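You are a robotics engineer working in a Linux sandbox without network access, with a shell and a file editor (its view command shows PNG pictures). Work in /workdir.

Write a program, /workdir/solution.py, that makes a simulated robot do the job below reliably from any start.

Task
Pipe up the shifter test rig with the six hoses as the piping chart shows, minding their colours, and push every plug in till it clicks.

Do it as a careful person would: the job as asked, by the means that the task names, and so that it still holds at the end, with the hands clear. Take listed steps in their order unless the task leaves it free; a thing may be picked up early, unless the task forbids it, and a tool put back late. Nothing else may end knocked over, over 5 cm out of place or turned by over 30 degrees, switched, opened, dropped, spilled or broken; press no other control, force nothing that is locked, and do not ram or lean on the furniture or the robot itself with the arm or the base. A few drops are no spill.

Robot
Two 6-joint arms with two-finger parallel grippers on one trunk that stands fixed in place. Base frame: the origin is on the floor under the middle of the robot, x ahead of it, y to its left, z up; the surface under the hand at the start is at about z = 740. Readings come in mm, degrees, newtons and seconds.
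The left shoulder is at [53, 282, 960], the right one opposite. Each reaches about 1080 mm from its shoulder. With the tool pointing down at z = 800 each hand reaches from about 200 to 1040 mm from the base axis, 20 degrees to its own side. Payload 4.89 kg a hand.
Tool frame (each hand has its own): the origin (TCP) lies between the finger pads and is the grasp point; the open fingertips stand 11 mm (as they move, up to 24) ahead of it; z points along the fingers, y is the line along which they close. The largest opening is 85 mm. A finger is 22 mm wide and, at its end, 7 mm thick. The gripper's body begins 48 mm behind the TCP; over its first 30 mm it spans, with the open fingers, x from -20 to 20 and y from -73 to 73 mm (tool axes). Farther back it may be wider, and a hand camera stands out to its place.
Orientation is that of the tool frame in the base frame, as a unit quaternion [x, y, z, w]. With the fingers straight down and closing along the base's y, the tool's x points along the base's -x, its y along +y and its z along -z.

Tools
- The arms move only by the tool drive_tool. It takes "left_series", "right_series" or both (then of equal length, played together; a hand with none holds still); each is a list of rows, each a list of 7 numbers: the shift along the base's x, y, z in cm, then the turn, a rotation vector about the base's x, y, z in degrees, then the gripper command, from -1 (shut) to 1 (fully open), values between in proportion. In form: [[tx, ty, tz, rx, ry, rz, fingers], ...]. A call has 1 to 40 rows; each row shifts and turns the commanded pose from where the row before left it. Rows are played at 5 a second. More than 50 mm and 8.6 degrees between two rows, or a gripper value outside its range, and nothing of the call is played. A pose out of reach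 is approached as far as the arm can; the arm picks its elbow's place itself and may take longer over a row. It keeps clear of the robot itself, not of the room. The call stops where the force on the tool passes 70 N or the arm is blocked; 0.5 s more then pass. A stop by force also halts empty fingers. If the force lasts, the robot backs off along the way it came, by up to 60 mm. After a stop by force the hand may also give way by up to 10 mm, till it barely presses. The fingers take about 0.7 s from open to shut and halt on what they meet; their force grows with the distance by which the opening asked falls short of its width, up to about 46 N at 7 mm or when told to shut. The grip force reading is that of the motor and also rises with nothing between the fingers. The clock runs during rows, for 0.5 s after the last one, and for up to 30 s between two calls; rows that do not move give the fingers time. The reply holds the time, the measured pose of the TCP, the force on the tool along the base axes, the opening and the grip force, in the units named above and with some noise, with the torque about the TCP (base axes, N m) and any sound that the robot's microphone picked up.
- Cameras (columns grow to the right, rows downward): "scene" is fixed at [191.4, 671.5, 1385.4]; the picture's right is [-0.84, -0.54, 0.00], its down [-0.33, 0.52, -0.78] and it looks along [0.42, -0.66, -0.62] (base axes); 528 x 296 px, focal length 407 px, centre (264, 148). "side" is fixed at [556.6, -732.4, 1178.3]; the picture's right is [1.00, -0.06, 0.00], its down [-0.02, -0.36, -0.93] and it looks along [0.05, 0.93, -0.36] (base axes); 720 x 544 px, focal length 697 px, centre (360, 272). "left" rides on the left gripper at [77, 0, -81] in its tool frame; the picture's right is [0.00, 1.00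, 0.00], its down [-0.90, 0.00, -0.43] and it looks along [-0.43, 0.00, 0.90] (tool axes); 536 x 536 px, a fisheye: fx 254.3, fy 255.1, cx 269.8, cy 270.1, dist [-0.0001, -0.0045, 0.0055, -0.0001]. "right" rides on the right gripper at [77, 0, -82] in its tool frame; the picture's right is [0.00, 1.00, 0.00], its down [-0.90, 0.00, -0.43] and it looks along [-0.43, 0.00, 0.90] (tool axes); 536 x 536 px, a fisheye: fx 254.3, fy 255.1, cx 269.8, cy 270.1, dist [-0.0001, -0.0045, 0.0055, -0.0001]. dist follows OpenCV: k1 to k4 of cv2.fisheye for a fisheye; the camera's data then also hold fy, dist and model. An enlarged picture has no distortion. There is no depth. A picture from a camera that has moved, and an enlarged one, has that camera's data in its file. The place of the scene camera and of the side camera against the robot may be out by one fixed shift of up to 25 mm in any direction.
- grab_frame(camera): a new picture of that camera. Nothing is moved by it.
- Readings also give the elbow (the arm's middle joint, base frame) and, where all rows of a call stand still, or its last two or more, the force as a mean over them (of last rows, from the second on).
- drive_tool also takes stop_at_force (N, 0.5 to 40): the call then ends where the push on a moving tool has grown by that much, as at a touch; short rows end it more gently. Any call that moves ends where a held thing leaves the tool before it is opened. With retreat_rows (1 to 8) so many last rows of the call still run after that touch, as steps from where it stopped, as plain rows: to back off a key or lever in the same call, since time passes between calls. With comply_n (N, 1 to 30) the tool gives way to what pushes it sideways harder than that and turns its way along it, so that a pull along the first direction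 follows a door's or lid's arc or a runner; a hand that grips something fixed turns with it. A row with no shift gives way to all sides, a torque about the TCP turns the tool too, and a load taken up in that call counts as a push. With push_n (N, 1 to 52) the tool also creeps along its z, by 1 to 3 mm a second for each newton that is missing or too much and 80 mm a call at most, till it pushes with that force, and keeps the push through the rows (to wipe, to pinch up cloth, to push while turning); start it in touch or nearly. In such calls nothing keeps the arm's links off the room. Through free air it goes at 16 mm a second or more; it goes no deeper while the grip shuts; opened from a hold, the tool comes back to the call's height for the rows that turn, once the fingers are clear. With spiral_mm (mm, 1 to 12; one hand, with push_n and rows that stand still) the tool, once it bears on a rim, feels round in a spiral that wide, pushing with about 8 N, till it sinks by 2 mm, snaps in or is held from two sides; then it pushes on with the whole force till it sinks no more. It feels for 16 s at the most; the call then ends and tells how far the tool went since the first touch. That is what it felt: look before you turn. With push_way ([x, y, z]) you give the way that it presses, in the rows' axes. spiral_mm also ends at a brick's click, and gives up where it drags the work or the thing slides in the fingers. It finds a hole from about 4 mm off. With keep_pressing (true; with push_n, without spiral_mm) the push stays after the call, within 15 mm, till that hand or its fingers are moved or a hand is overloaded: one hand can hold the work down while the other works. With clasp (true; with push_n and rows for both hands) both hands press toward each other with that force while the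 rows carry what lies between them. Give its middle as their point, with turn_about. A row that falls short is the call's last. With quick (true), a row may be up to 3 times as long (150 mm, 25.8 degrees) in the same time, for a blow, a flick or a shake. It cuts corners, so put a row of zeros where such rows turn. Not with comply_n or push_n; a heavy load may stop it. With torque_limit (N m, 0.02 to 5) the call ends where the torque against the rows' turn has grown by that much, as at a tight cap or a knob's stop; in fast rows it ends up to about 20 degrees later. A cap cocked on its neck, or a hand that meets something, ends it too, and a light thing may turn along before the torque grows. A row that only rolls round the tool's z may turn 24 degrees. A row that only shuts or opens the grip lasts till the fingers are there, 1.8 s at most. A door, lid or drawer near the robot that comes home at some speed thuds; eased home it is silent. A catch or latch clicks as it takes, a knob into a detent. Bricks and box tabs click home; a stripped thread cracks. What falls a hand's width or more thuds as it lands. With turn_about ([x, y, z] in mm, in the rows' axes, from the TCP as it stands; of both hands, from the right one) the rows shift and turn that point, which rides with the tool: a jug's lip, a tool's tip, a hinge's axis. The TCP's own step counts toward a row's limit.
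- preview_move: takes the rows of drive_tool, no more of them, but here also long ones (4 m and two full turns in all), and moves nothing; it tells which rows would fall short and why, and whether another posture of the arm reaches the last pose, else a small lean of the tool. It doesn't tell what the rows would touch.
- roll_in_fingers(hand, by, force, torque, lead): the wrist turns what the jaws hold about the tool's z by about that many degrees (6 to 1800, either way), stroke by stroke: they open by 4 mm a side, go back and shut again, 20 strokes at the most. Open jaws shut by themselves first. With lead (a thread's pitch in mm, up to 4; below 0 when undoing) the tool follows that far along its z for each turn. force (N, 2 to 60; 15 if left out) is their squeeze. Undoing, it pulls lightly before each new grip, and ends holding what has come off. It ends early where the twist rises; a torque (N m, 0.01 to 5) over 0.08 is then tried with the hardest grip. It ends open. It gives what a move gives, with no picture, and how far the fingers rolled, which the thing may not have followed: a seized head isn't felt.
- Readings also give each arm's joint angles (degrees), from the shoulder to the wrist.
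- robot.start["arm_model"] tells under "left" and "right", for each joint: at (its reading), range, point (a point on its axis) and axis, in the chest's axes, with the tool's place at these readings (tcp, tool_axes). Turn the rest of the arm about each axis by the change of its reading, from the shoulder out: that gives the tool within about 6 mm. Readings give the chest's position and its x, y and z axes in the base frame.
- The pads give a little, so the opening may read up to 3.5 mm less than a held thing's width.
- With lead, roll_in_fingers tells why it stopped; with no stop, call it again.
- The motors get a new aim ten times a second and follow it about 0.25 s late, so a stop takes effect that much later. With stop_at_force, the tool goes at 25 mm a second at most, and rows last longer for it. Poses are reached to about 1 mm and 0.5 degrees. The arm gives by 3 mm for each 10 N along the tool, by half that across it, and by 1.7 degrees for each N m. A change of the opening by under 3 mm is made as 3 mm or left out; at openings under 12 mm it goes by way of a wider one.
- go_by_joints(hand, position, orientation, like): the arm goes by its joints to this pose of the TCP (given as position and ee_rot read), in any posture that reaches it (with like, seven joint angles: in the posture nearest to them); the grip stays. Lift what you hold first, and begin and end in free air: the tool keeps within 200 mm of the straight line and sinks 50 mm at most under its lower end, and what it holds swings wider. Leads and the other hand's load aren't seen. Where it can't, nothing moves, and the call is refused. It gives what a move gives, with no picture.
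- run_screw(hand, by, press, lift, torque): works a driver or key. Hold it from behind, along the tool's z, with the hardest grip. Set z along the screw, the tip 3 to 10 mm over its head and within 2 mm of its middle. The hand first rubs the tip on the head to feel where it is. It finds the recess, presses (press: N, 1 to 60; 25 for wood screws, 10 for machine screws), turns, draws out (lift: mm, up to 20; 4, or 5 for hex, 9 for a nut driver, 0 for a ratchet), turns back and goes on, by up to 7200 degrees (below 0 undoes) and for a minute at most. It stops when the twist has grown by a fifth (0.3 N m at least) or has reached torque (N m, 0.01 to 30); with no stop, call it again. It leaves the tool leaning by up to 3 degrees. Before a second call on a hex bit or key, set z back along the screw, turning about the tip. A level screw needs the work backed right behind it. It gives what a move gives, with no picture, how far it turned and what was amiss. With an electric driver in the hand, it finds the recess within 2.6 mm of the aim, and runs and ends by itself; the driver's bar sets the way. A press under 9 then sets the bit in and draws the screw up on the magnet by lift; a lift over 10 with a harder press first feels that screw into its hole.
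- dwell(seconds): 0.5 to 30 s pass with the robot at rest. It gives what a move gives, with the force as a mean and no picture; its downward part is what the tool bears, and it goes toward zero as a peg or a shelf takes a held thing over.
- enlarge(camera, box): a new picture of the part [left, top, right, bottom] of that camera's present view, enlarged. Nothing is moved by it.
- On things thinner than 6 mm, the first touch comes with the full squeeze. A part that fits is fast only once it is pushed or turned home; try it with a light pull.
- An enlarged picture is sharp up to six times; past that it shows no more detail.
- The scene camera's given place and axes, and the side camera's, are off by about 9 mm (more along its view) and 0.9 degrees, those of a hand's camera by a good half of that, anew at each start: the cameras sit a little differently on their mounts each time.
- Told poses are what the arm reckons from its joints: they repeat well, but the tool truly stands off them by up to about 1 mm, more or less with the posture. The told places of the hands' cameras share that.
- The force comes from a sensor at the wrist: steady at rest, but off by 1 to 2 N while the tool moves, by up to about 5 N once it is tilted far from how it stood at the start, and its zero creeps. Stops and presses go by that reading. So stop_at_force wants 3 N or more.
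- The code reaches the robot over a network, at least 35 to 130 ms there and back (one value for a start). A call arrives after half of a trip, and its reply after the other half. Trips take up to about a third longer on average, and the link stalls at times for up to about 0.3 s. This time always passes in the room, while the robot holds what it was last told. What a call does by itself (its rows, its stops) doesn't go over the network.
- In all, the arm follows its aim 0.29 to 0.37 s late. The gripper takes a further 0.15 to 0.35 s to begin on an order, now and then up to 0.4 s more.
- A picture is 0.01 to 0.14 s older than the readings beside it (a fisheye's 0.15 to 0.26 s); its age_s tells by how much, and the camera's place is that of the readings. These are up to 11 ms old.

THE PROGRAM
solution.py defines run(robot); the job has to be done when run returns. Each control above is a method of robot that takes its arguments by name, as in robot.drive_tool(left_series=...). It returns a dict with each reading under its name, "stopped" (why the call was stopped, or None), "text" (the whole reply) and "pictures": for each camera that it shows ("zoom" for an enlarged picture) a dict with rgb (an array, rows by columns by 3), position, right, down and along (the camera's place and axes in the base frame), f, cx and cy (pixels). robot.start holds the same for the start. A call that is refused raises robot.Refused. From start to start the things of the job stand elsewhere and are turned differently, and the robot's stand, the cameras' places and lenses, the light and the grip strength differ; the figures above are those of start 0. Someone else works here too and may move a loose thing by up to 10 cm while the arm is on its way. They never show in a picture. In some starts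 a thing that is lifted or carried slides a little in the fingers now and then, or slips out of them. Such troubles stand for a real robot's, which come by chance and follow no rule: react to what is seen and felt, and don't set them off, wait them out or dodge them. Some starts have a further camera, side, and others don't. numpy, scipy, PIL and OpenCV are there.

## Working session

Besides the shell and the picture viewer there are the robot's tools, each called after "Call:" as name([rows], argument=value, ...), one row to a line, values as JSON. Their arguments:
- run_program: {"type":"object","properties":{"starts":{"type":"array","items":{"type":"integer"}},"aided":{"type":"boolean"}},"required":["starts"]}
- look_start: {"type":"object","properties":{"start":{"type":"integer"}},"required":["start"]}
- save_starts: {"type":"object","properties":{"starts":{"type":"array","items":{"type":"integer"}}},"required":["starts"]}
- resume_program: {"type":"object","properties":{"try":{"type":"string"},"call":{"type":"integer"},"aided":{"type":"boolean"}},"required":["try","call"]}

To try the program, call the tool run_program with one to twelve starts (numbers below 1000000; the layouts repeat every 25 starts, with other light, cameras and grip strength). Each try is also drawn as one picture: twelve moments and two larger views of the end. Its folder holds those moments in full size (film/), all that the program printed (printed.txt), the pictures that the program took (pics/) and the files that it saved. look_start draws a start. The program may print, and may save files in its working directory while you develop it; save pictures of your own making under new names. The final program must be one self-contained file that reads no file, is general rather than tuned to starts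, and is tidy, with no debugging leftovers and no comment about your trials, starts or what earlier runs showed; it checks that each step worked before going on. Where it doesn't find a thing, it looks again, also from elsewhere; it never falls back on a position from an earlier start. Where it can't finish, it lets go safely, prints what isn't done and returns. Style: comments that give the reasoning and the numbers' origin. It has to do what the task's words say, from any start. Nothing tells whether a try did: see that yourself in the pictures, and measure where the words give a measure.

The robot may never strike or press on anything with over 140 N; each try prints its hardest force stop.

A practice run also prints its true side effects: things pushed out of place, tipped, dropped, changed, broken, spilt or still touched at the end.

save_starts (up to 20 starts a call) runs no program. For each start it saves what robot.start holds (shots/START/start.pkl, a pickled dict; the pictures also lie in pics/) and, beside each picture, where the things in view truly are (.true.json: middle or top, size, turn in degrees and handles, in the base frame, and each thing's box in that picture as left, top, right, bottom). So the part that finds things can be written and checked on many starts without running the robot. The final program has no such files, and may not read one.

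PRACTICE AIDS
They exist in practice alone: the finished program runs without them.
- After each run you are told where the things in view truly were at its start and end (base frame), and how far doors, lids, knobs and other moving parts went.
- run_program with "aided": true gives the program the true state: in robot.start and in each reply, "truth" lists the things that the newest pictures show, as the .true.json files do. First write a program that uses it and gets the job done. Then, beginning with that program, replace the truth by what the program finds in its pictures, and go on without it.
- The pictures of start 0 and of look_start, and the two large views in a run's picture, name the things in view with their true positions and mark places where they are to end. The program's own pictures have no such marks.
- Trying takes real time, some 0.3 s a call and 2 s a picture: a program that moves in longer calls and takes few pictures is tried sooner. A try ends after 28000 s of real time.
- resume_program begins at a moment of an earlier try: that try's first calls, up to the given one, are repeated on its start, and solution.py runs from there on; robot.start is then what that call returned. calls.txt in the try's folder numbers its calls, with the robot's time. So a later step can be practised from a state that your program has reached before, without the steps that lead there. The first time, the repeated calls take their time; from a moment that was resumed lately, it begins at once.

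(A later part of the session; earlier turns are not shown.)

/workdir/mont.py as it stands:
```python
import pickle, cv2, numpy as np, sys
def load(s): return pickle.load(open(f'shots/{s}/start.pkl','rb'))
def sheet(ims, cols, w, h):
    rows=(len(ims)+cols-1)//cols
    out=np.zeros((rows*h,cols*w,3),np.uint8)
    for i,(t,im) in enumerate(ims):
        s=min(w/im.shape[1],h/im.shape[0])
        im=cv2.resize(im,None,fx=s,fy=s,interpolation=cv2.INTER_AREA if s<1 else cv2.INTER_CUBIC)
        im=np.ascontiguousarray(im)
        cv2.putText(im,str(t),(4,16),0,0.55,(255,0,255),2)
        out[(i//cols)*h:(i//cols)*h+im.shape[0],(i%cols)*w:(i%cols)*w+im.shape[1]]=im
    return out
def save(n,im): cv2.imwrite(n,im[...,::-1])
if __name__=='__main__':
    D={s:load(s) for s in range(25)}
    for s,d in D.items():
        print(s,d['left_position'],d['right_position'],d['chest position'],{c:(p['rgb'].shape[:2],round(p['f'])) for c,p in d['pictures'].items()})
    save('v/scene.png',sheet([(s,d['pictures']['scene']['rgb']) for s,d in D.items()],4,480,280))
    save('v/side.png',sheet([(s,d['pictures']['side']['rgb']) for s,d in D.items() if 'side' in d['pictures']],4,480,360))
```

View /workdir/v/scene.png

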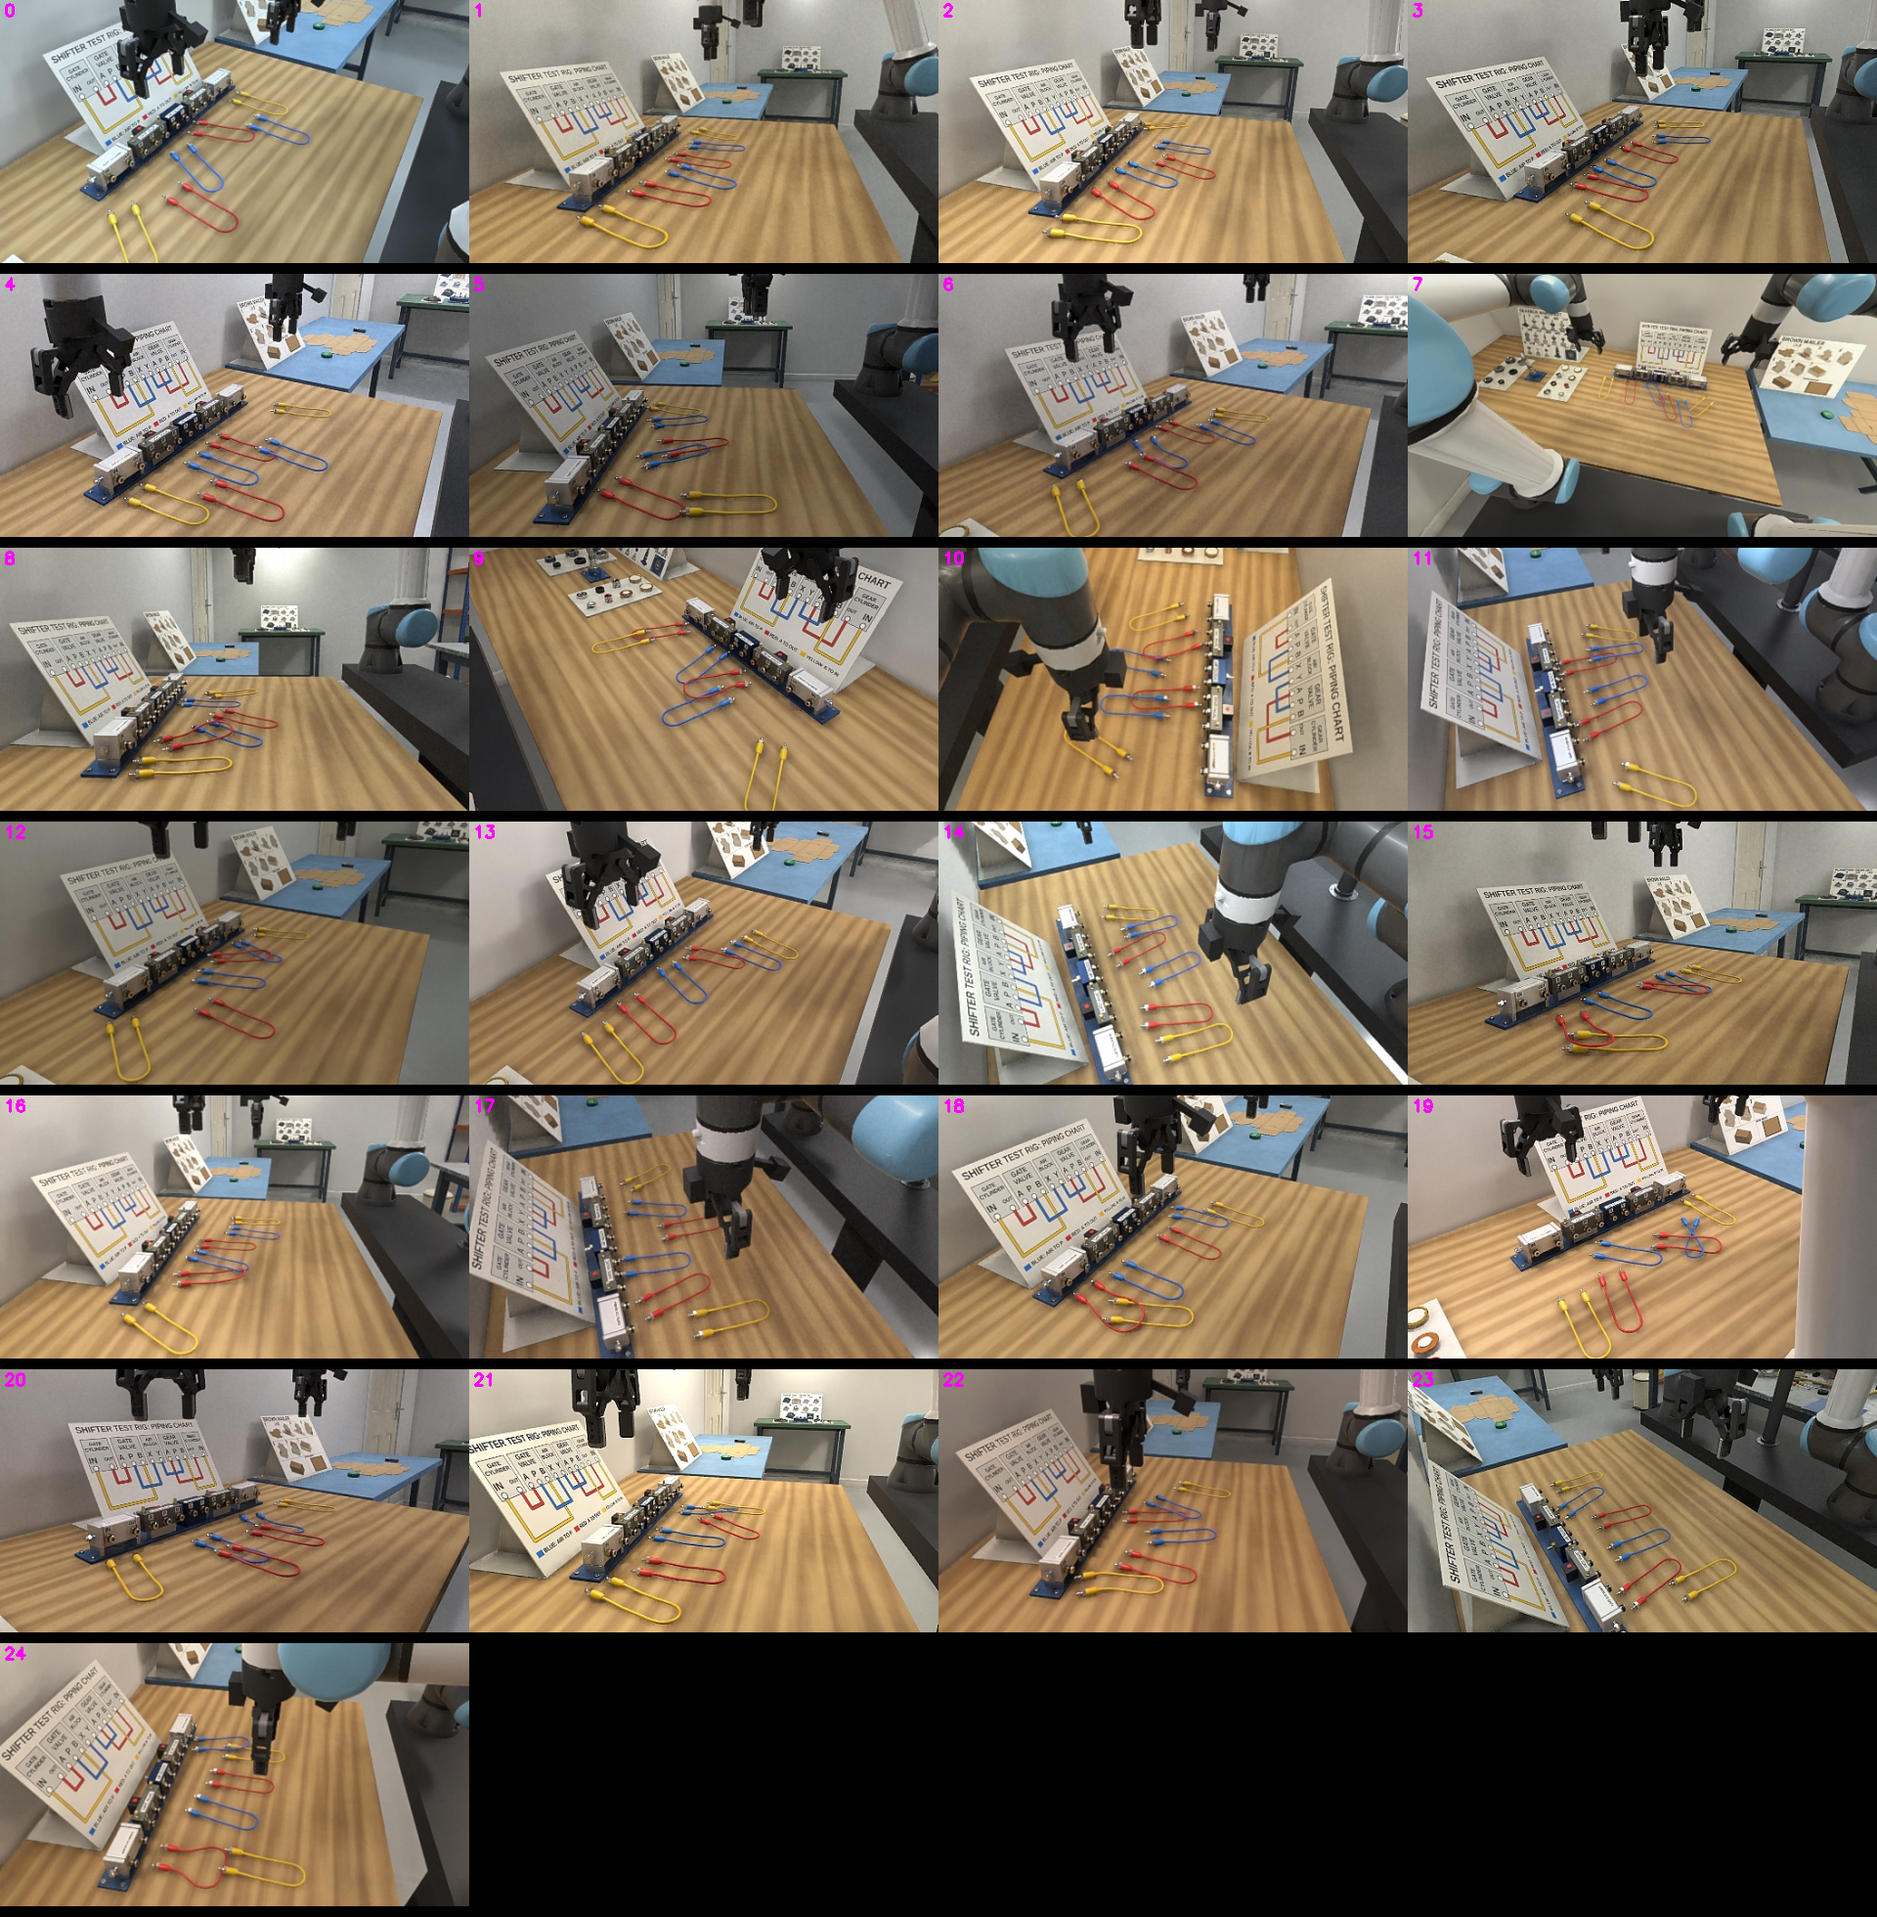

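View /workdir/v/side.png

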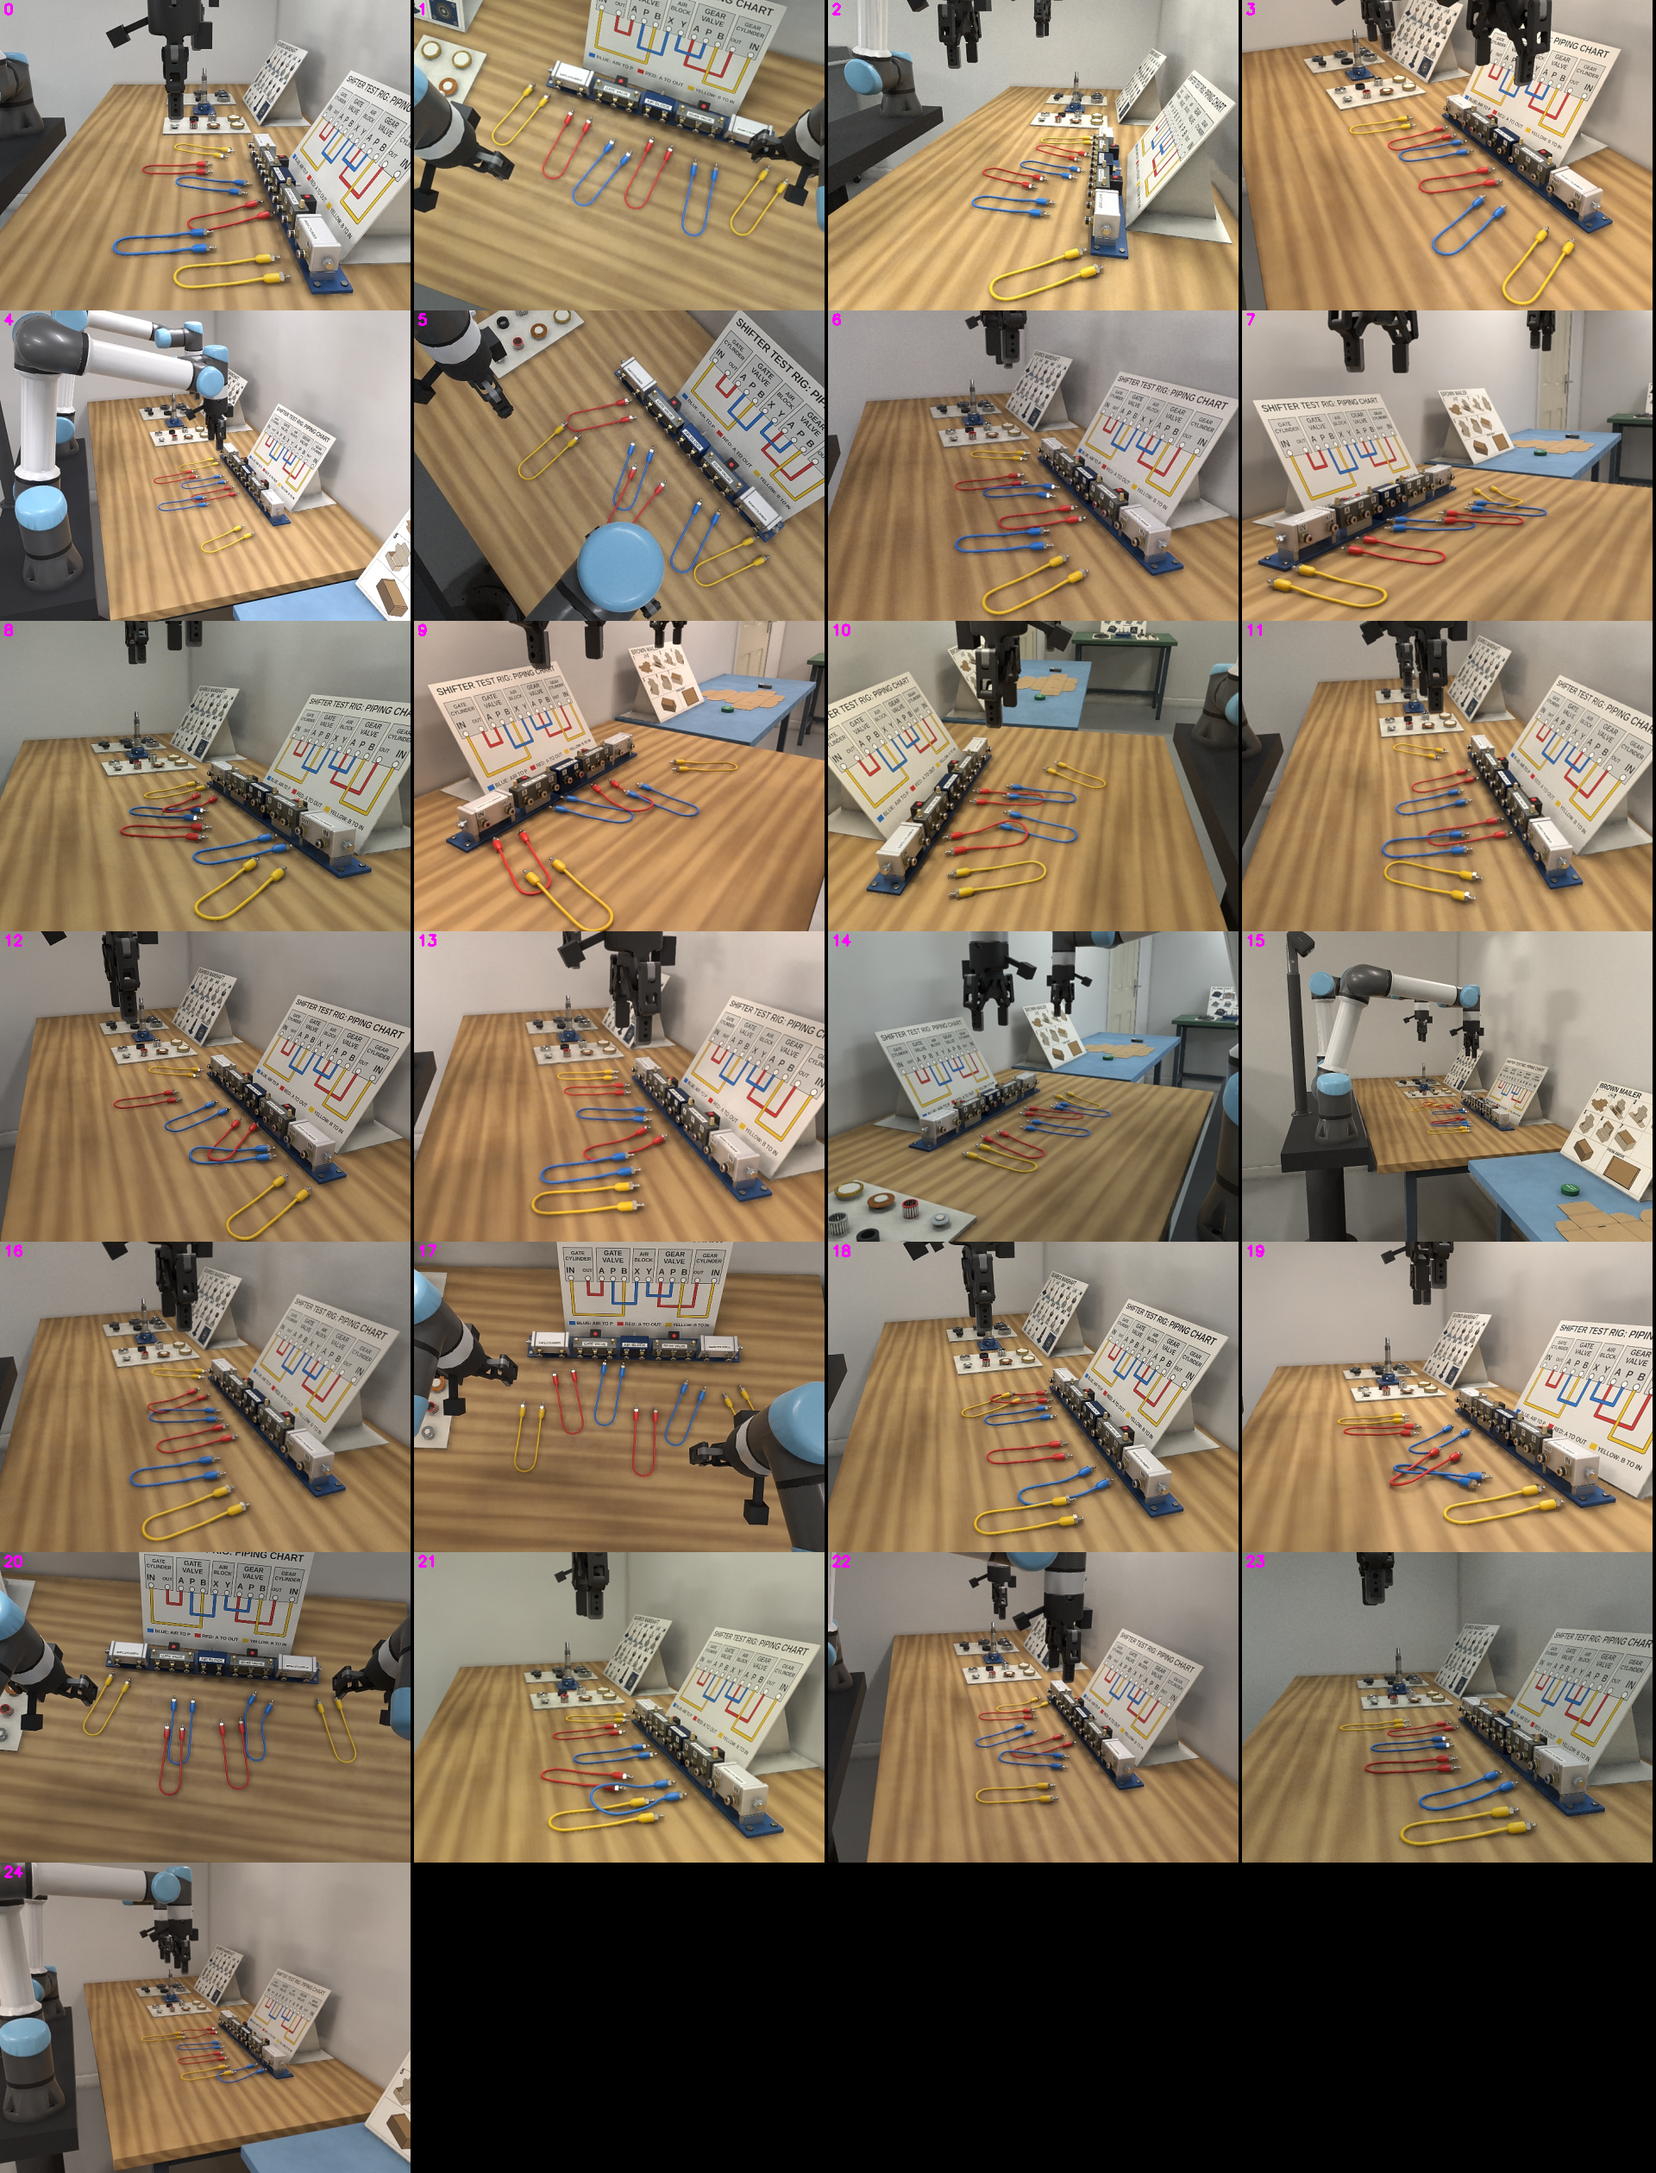

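```bash
cd /workdir; cat > stats.py <<'E'
import json,glob,collections,numpy as np
names=collections.Counter()
for s in range(25):
    T={}
    for f in glob.glob(f'shots/{s}/pics/*.true.json'):
        for t in json.load(open(f))['things']:
            T[(t['name'],tuple(t['centre']))]=t
    for k in T: names[k[0]]+=1
    pl=sorted([t for t in T.values() if 'plug' in t['name']],key=lambda t:-t['centre'][1])
    print(s,' '.join(f"{t['name'][0]}({t['centre'][0]:.0f},{t['centre'][1]:.0f},{t['centre'][2]:.0f};{t['yaw']+90:.0f},{t['tilt']-90})" for t in pl))
print(names)
E
python3 stats.py
```

```text
0 y(687,365,747;-29,1) y(661,320,747;-29,1) r(611,261,747;-3,1) r(608,209,747;-3,1) b(699,136,747;-22,1) b(680,88,747;-22,1) r(709,31,747;19,1) r(726,-18,747;19,1) b(587,-80,747;2,1) b(589,-131,747;2,1)
1 y(775,383,747;-17,1) y(760,333,747;-17,1) r(736,255,747;-7,1) r(730,204,747;-7,1) b(696,132,747;-19,1) b(680,82,747;-19,1) r(731,38,747;-7,1) r(725,-14,747;-7,1) b(709,-84,747;5,1) b(713,-136,747;5,1)
2 y(772,401,747;5,1) y(776,349,747;5,1) r(765,236,747;-30,1) r(738,192,747;-30,1) b(751,113,747;-21,1) b(732,64,747;-21,1) r(661,39,747;-22,1) r(642,-9,747;-22,1) b(693,-85,747;-5,1) b(689,-137,747;-5,1)
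3 y(640,320,747;-13,1) y(628,269,747;-13,1) r(702,211,747;-2,1) r(700,159,747;-2,1) b(708,116,747;-14,1) b(696,66,747;-14,1) r(697,-31,747;-15,1) r(683,-81,747;-15,1) b(619,-123,747;22,1) b(639,-171,747;22,1)
4 y(704,260,747;6,1) y(710,208,747;6,1) r(581,167,747;4,1) r(585,115,747;4,1) b(681,90,747;3,1) b(683,38,747;3,1) r(690,-15,747;4,1) b(566,-59,748;-3,-1) r(694,-67,747;4,1) b(564,-111,747;-3,1)
5 y(636,203,748;6,1) r(815,158,747;-25,1) y(641,151,747;6,1) r(792,111,747;-25,1) b(748,42,747;32,1) b(775,-3,747;32,1) r(709,-10,748;28,-1) r(738,-87,747;12,1) b(778,-182,747;23,1) b(798,-230,747;23,1)
6 y(718,340,747;-30,1) y(692,295,747;-30,1) r(645,175,747;-6,1) r(640,123,747;-6,1) b(711,77,747;-35,1) b(681,35,747;-35,1) r(707,-42,747;-6,1) r(702,-94,747;-6,1) b(609,-116,747;-14,1) b(597,-166,747;-14,1)
7 y(715,388,747;5,1) y(719,336,747;5,1) r(705,238,747;9,1) r(714,186,747;9,1) b(703,109,747;31,1) b(729,65,747;32,1) r(633,21,748;25,-3) r(655,-28,747;23,1) b(618,-86,747;13,1) b(627,-127,748;20,-5)
8 y(705,292,747;13,1) y(717,241,747;13,1) r(677,178,747;37,1) r(708,136,747;37,1) b(644,65,747;-36,1) b(614,23,747;-36,1) r(612,-33,747;-29,1) r(586,-79,747;-29,1) b(717,-129,747;1,1) b(718,-181,747;1,1)
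9 y(596,283,748;-14,-1) r(720,251,747;-26,1) y(583,233,747;-14,1) r(698,204,747;-26,1) b(716,86,747;14,1) b(727,35,747;14,0) r(710,-44,747;-24,1) b(621,-65,747;-6,1) r(689,-91,747;-24,1) b(616,-116,747;-6,1)
10 y(642,276,747;25,1) y(664,229,747;25,1) r(692,168,748;28,1) r(717,122,747;28,1) b(618,66,747;-11,1) b(609,15,747;-11,1) r(705,-23,747;8,1) b(630,-61,748;0,-3) r(713,-74,747;8,1) b(633,-112,747;0,1)
11 y(671,419,747;-39,1) y(638,379,747;-39,1) r(704,266,747;12,1) r(715,215,747;12,1) b(657,160,747;7,1) b(664,109,747;7,1) r(716,16,747;1,1) b(623,-17,748;-3,-3) r(717,-36,747;1,1) b(616,-69,747;-5,1)
12 y(829,328,747;-36,1) y(798,286,747;-36,1) r(695,187,747;-5,1) r(690,135,747;-5,1) b(778,76,747;18,1) b(794,26,747;18,1) r(798,-41,748;38,1) r(830,-73,748;39,-1) b(808,-166,748;-19,1) b(795,-195,747;-13,1)
13 y(699,346,747;-17,1) y(684,296,747;-17,1) r(700,231,747;-15,1) r(687,181,747;-15,1) b(706,66,747;-23,1) b(686,18,747;-23,1) r(672,-32,747;26,1) r(694,-79,747;26,1) b(596,-121,747;-4,1) b(592,-172,747;-4,1)
14 y(646,278,747;-6,1) y(644,226,747;-7,1) r(665,177,747;-17,1) r(648,128,747;-17,1) b(607,64,747;8,1) b(614,13,747;8,1) r(666,-41,747;14,1) r(678,-91,747;14,1) b(610,-137,747;-4,1) b(609,-174,747;2,1)
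15 y(572,285,747;34,1) y(601,242,747;34,1) r(680,213,747;-31,1) r(653,169,747;-31,1) b(701,105,747;-5,1) b(696,53,747;-5,1) r(637,-51,747;13,1) r(648,-76,748;23,-1) b(645,-144,747;-19,1) b(635,-189,747;-18,1)
16 y(746,347,747;-32,1) y(719,303,747;-32,1) r(674,204,747;19,1) r(689,156,747;18,1) b(684,69,748;-21,-3) b(672,24,747;-18,1) r(673,-17,747;2,1) r(675,-69,747;2,1) b(603,-135,747;-8,1) b(596,-186,747;-8,1)
17 y(697,244,747;-3,1) y(694,192,747;-3,1) r(788,163,747;13,1) r(799,112,747;13,1) b(824,29,747;-8,1) b(817,-23,747;-8,1) r(692,-62,747;-2,1) r(690,-114,747;-2,1) b(772,-195,747;-22,1) b(753,-243,747;-22,1)
18 y(663,168,748;23,1) r(767,151,747;-10,1) y(683,121,747;23,1) r(758,100,747;-10,1) b(739,54,747;-2,1) b(737,2,747;-2,1) r(719,-134,747;-8,1) r(711,-186,747;-8,1) b(743,-248,747;19,1) b(760,-298,747;19,1)
19 y(587,325,747;-12,1) y(576,274,747;-12,1) r(594,214,747;-21,1) b(674,174,747;37,1) r(575,166,747;-21,1) b(705,132,747;37,1) r(598,29,749;45,-3) r(631,-9,749;40,-5) b(640,-112,748;154,2) b(612,-135,749;117,8)
20 y(762,177,747;-19,1) y(745,128,747;-19,1) r(626,0,747;1,1) b(704,-9,747;2,1) r(625,-41,748;4,-3) b(705,-61,747;1,1) r(648,-144,747;11,1) r(658,-195,747;11,1) b(740,-222,747;-25,1) b(719,-269,747;-25,1)
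21 y(786,293,747;-18,1) y(770,244,747;-18,1) r(731,200,747;0,1) r(730,148,747;0,1) b(758,36,747;-1,1) b(757,-16,747;-1,1) r(672,-106,747;-33,1) r(643,-149,747;-33,1) b(742,-159,747;1,1) b(743,-211,747;2,1)
22 y(751,272,747;28,1) y(775,226,747;28,1) r(702,181,747;-10,1) r(693,129,747;-10,1) b(650,73,747;19,1) b(666,24,747;19,1) r(742,-19,747;14,1) r(757,-69,747;13,1) b(712,-128,748;-23,-3) b(690,-178,747;-27,1)
23 y(632,345,747;-4,1) y(628,293,747;-4,1) r(742,292,747;8,1) r(750,241,747;8,1) b(701,155,747;-4,1) b(697,103,747;-4,1) r(681,18,747;-10,1) r(672,-34,747;-10,1) b(744,-88,747;21,1) b(753,-140,747;21,1)
24 r(746,180,747;-3,1) y(599,165,748;-5,1) r(744,128,747;-3,1) y(595,113,747;-4,1) b(719,13,747;-12,1) b(708,-38,747;-12,1) r(688,-95,747;-2,1) r(686,-147,747;-2,1) b(763,-239,747;15,1) b(776,-289,747;15,1)
Counter({'blue hose plug': 100, 'red hose plug': 100, 'blue hose': 50, 'red hose': 50, 'yellow hose': 50, 'yellow hose plug': 50})
```

```bash
cd /workdir; cat > solution.py <<'E'
import numpy as np, pickle, time
from scipy.spatial.transform import Rotation as Rot
DOWN=np.array([[-1,0,0],[0,1,0],[0,0,-1.]])
def ori(yaw=0,pitch=0):
    return (Rot.from_euler('z',yaw,degrees=True)*Rot.from_euler('y',pitch,degrees=True)).as_matrix()@DOWN
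def run(robot):
    st={'r':robot.start}
    log=[]
    def move(h,p,R,g=1):
        r=st['r']
        p0=np.array(r[h+'_position']);R0=Rot.from_quat(r[h+'_ee_rot'])
        d=np.array(p)-p0; rv=(Rot.from_matrix(R)*R0.inv()).as_rotvec(degrees=True)
        n=int(max(1,np.ceil(np.linalg.norm(d)/40),np.ceil(np.linalg.norm(rv)/8)))
        rows=[[*(d/n/10),*(rv/n),g]]*n+[[0,0,0,0,0,0,g]]
        t=time.time()
        r=robot.drive_tool(**{h+'_series':[[float(x) for x in a] for a in rows]})
        st['r']=r
        print(h,p,r[h+'_position'],r[h+'_ee_rot'],r['stopped'],list(r.get('pictures',{})),time.time()-t)
        return r
    def snap(h,box=None):
        t=time.time()
        r=robot.grab_frame(camera=h) if box is None else robot.enlarge(camera=h,box=box)
        print('pic',time.time()-t,{c:{a:(b if a!='rgb' else b.shape) for a,b in p.items()} for c,p in r['pictures'].items()})
        log.append(r)
        return r
    r=move('right',[560,-300,1050],ori())
    print(r['text'])
    move('left',[640,80,1000],ori())
    r=snap('left'); print(r['text']); print(r.keys())
    r=snap('left',[100,100,436,436]); print(r['text'])
    for y in (240,80,-60):
        move('left',[700,y,880],ori(0,-20))
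        snap('left')
        snap('left',[120,100,420,400])
    move('left',[700,80,830],ori(0,-35))
    snap('left')
    snap('left',[170,130,370,330])
    move('left',[660,235,830],ori(0,0))
    snap('left')
    snap('left',[200,130,340,270])
    move('left',[600,235,1000],ori(0,0))
    pickle.dump(log,open('log.pkl','wb'))
E
```

```text
(no output)
```

Call:
run_program(starts=[0])

```text
start 0: the program ran to its end; ended at 15 s after 20 calls; force stops 0; side effects: none; picture: runs/004_start0/film.png
truly, at the start (base frame, mm): blue hose middle [599.0, 148.0, 743.0]; blue hose plug middle [699.0, 136.0, 747.0], turned -112.0 degrees; blue hose plug middle [680.0, 88.0, 747.0], turned -112.0 degrees; blue hose middle [491.0, -109.0, 743.0]; blue hose plug middle [587.0, -80.0, 747.0], turned -88.0 degrees; blue hose plug middle [589.0, -131.0, 747.0], turned -88.0 degrees; red hose middle [512.0, 240.0, 743.0]; red hose plug middle [611.0, 261.0, 747.0], turned -93.0 degrees; red hose plug middle [608.0, 209.0, 747.0], turned -93.0 degrees; red hose middle [626.0, -25.0, 743.0]; red hose plug middle [709.0, 31.0, 747.0], turned -71.0 degrees; red hose plug middle [726.0, -18.0, 747.0], turned -71.0 degrees; yellow hose middle [589.0, 390.0, 743.0]; yellow hose plug middle [687.0, 365.0, 747.0], turned -119.0 degrees; yellow hose plug middle [661.0, 320.0, 747.0], turned -119.0 degrees; yellow hose middle [603.0, -200.0, 743.0]
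truly, at the end (base frame, mm): blue hose middle [599.0, 148.0, 743.0]; blue hose plug middle [699.0, 136.0, 747.0], turned -112.0 degrees; blue hose plug middle [680.0, 88.0, 747.0], turned -112.0 degrees; blue hose middle [491.0, -109.0, 743.0]; blue hose plug middle [587.0, -80.0, 747.0], turned -88.0 degrees; blue hose plug middle [589.0, -131.0, 747.0], turned -88.0 degrees; red hose middle [512.0, 240.0, 743.0]; red hose plug middle [611.0, 261.0, 747.0], turned -93.0 degrees; red hose plug middle [608.0, 209.0, 747.0], turned -93.0 degrees; red hose middle [626.0, -25.0, 743.0]; red hose plug middle [709.0, 31.0, 747.0], turned -71.0 degrees; red hose plug middle [726.0, -18.0, 747.0], turned -71.0 degrees; yellow hose middle [589.0, 390.0, 743.0]; yellow hose plug middle [687.0, 365.0, 747.0], turned -119.0 degrees; yellow hose plug middle [661.0, 320.0, 747.0], turned -119.0 degrees; yellow hose middle [603.0, -200.0, 743.0]
0023,  0.711 ]), 'along': array([ 0.711 , -0.0017, -0.7032]), 'f': 327.4, 'cx': 267.3, 'cy': 313.6, 'age_s': 0.218, 'rgb': (536, 536, 3)}}
left [700, -60, 880] [699.4, -59.9, 879.8] [0.001, 0.985, 0.001, 0.173] None [] 0.8729360103607178
pic 0.5907835960388184 {'left': {'position': array([600.7, -60.2, 929.7]), 'right': array([3.3e-03, 1.0e+00, 5.0e-04]), 'down': array([ 0.7031, -0.0027,  0.7111]), 'along': array([ 0.7111, -0.002 , -0.7031]), 'f': 254.3, 'cx': 269.8, 'cy': 270.1, 'fy': 255.1, 'dist': array([-0.0001, -0.0045,  0.0055, -0.0001]), 'model': 'fisheye', 'age_s': 0.207, 'rgb': (536, 536, 3)}}
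pic 0.48622941970825195 {'zoom': {'position': array([600.7, -60.2, 929.6]), 'right': array([3.4e-03, 1.0e+00, 4.0e-04]), 'down': array([ 0.7031, -0.0027,  0.7111]), 'along': array([ 0.7111, -0.0022, -0.7031]), 'f': 327.4, 'cx': 267.3, 'cy': 313.6, 'age_s': 0.201, 'rgb': (536, 536, 3)}}
left [700, 80, 830] [701.0, 79.8, 831.0] [-0.004, 0.953, 0.0, 0.304] None [] 0.9147837162017822
pic 0.650073766708374 {'left': {'position': array([592.2,  78.5, 852.1]), 'right': array([-0.0058,  1.    , -0.0017]), 'down': array([0.4877, 0.0043, 0.873 ]), 'along': array([ 0.873 ,  0.0042, -0.4877]), 'f': 254.3, 'cx': 269.8, 'cy': 270.1, 'fy': 255.1, 'dist': array([-0.0001, -0.0045,  0.0055, -0.0001]), 'model': 'fisheye', 'age_s': 0.224, 'rgb': (536, 536, 3)}}
pic 0.48827481269836426 {'zoom': {'position': array([592.2,  78.5, 852.1]), 'right': array([-0.006 ,  1.    , -0.0015]), 'down': array([0.4878, 0.0043, 0.873 ]), 'along': array([ 0.8729,  0.0045, -0.4878]), 'f': 574.3, 'cx': 267.2, 'cy': 382.5, 'age_s': 0.228, 'rgb': (536, 536, 3)}}
left [660, 235, 830] [659.9, 234.9, 829.6] [0.001, 1.0, -0.002, -0.003] None [] 0.9723143577575684
pic 0.5973906517028809 {'left': {'position': array([584.7, 234.8, 910.8]), 'right': array([ 0.0045,  1.    , -0.0025]), 'down': array([ 0.9052, -0.0031,  0.425 ]), 'along': array([ 0.425 , -0.0042, -0.9052]), 'f': 254.3, 'cx': 269.8, 'cy': 270.1, 'fy': 255.1, 'dist': array([-0.0001, -0.0045,  0.0055, -0.0001]), 'model': 'fisheye', 'age_s': 0.208, 'rgb': (536, 536, 3)}}
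pic 0.44023966789245605 {'zoom': {'position': array([584.7, 234.8, 910.8]), 'right': array([ 0.0045,  1.    , -0.0022]), 'down': array([ 0.9052, -0.0032,  0.4251]), 'along': array([ 0.425 , -0.004 , -0.9052]), 'f': 848.0, 'cx': 266.9, 'cy': 535.6, 'age_s': 0.225, 'rgb': (536, 536, 3)}}
left [600, 235, 1000] [599.7, 234.8, 1000.0] [0.002, 1.0, 0.003, 0.0] None [] 0.9427719116210938
```

```bash
cd /workdir; ls runs/004_start0 runs/004_start0/pics; head -c 2500 runs/004_start0/printed.txt; cat runs/004_start0/calls.txt | cut -c1-150 | head -8; python3 -c "
from mont import *
L=pickle.load(open('runs/004_start0/log.pkl','rb'))
ims=[(i,list(r['pictures'].values())[0]['rgb']) for i,r in enumerate(L)]
save('v/a.png',sheet([ims[i] for i in (0,1,3,5,7,8,9,10,11)],3,536,536))
"
```

```text
runs/004_start0:
calls.txt
film
film.png
log.pkl
pics
printed.txt
solution.py

runs/004_start0/pics:
000_left.json
000_left.png
000_right.json
000_right.png
000_scene.json
000_scene.png
000_side.json
000_side.png
003_left.json
003_left.png
004_zoom.json
004_zoom.png
007_left.json
007_left.png
008_zoom.json
008_zoom.png
010_left.json
010_left.png
011_zoom.json
011_zoom.png
013_left.json
013_left.png
014_zoom.json
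014_zoom.png
017_left.json
017_left.png
018_zoom.json
018_zoom.png
020_left.json
020_left.png
021_zoom.json
021_zoom.png
right [560, -300, 1050] [560.0, -300.1, 1049.7] [0.0, 1.0, 0.0, 0.0] None [] 0.9467544555664062
clock: 1.9
left_position: [587.4, 258.4, 1066.4]
left_ee_rot: [-0.001, 1.0, 0.0, 0.0]
left_contact_force: [-0.4, 0.3, -0.4]
left_torque: [-0.03, -0.04, 0.0]
left_finger_gap: 85.2
left_grasp_force: 0.1
left_joint angles: [3.0, 6.7, 0.0, 94.1, 100.9, 90.0, 3.1]
left_elbow: [109.0, 410.2, 1382.0]
right_position: [560.0, -300.1, 1049.7]
right_ee_rot: [0.0, 1.0, 0.0, 0.0]
right_contact_force: [0.0, 0.5, 0.1]
right_torque: [-0.08, 0.02, -0.01]
right_finger_gap: 85.2
right_grasp_force: 0.1
right_joint angles: [-1.7, 2.1, 0.0, 101.6, 103.7, 89.9, -1.7]
right_elbow: [76.0, -412.9, 1384.8]
right joints allow a turn about the tool's z of: [170.0, -170.0]
chest position: [0.0, 0.1, 960.1]
chest axes: [[1.0, -0.0001, 0.0], [0.0001, 1.0, -0.0001], [0.0, 0.0001, 1.0]]
left [640, 80, 1000] [640.0, 79.9, 999.6] [-0.001, 1.0, 0.001, 0.0] None [] 0.9130990505218506
pic 0.6603941917419434 {'left': {'position': array([ 564.2,   79.2, 1080.1]), 'right': array([2.e-04, 1.e+00, 9.e-04]), 'down': array([ 9.026e-01, -6.000e-04,  4.306e-01]), 'along': array([ 4.306e-01,  8.000e-04, -9.026e-01]), 'f': 254.3, 'cx': 269.8, 'cy': 270.1, 'fy': 255.1, 'dist': array([-0.0001, -0.0045,  0.0055, -0.0001]), 'model': 'fisheye', 'age_s': 0.223, 'rgb': (536, 536, 3)}}
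taken
dict_keys(['stopped', 'text', 'taken', 'pictures'])
pic 0.5074052810668945 {'zoom': {'position': array([ 564.1,   79.3, 1080.1]), 'right': array([2.e-04, 1.e+00, 7.e-04]), 'down': array([ 9.025e-01, -5.000e-04,  4.308e-01]), 'along': array([ 4.308e-01,  5.000e-04, -9.025e-01]), 'f': 279.0, 'cx': 272.0, 'cy': 272.7, 'age_s': 0.216, 'rgb': (536, 536, 3)}}
1.10 times; it has an f, cx and cy of its own
left [700, 240, 880] [699.9, 240.6, 880.7] [0.001, 0.985, -0.002, 0.174] None [] 1.0582504272460938
pic 0.676673412322998 {'left': {'position': array([600.9, 240.7, 930.3]), 'right': array([ 0.0047,  1.    , -0.0034]), 'down': array([ 0.7013, -0.0008,  0.7129]), 'along': array([ 0.7128, -0.0058, -0.7013]), 'f': 254.3, 'cx': 269.8, 'cy': 270.1, 'fy': 255.1, 'dist': array([-0.0001, -0.0045,  0.0055, -0.0001]), 'model': 'fisheye', 'age_s': 0.207, 'rgb': (536, 536, 3)}}
pic 0.4858744144439697 {'zoom': {'position': array([600.7, 240.7, 930.2]), 'right': array([ 0.0047,  1.    , -0.0033]), 'down': array([ 0.7015, -0.0009,  0.7128]), 'along': array([ 0.7127, -0.0056, -0.7015]), 'f': 327.4, 'cx': 267.3, 'cy': 313.6, 'age_s': 0.201, 'rgb': (536, 1 1.9 s drive_tool
2 3.7 s drive_tool
3 3.8 s grab_frame
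4 3.8 s enlarge
5 5.9 s drive_tool
6 6.0 s grab_frame
7 6.0 s enlarge
8 7.9 s drive_tool
```

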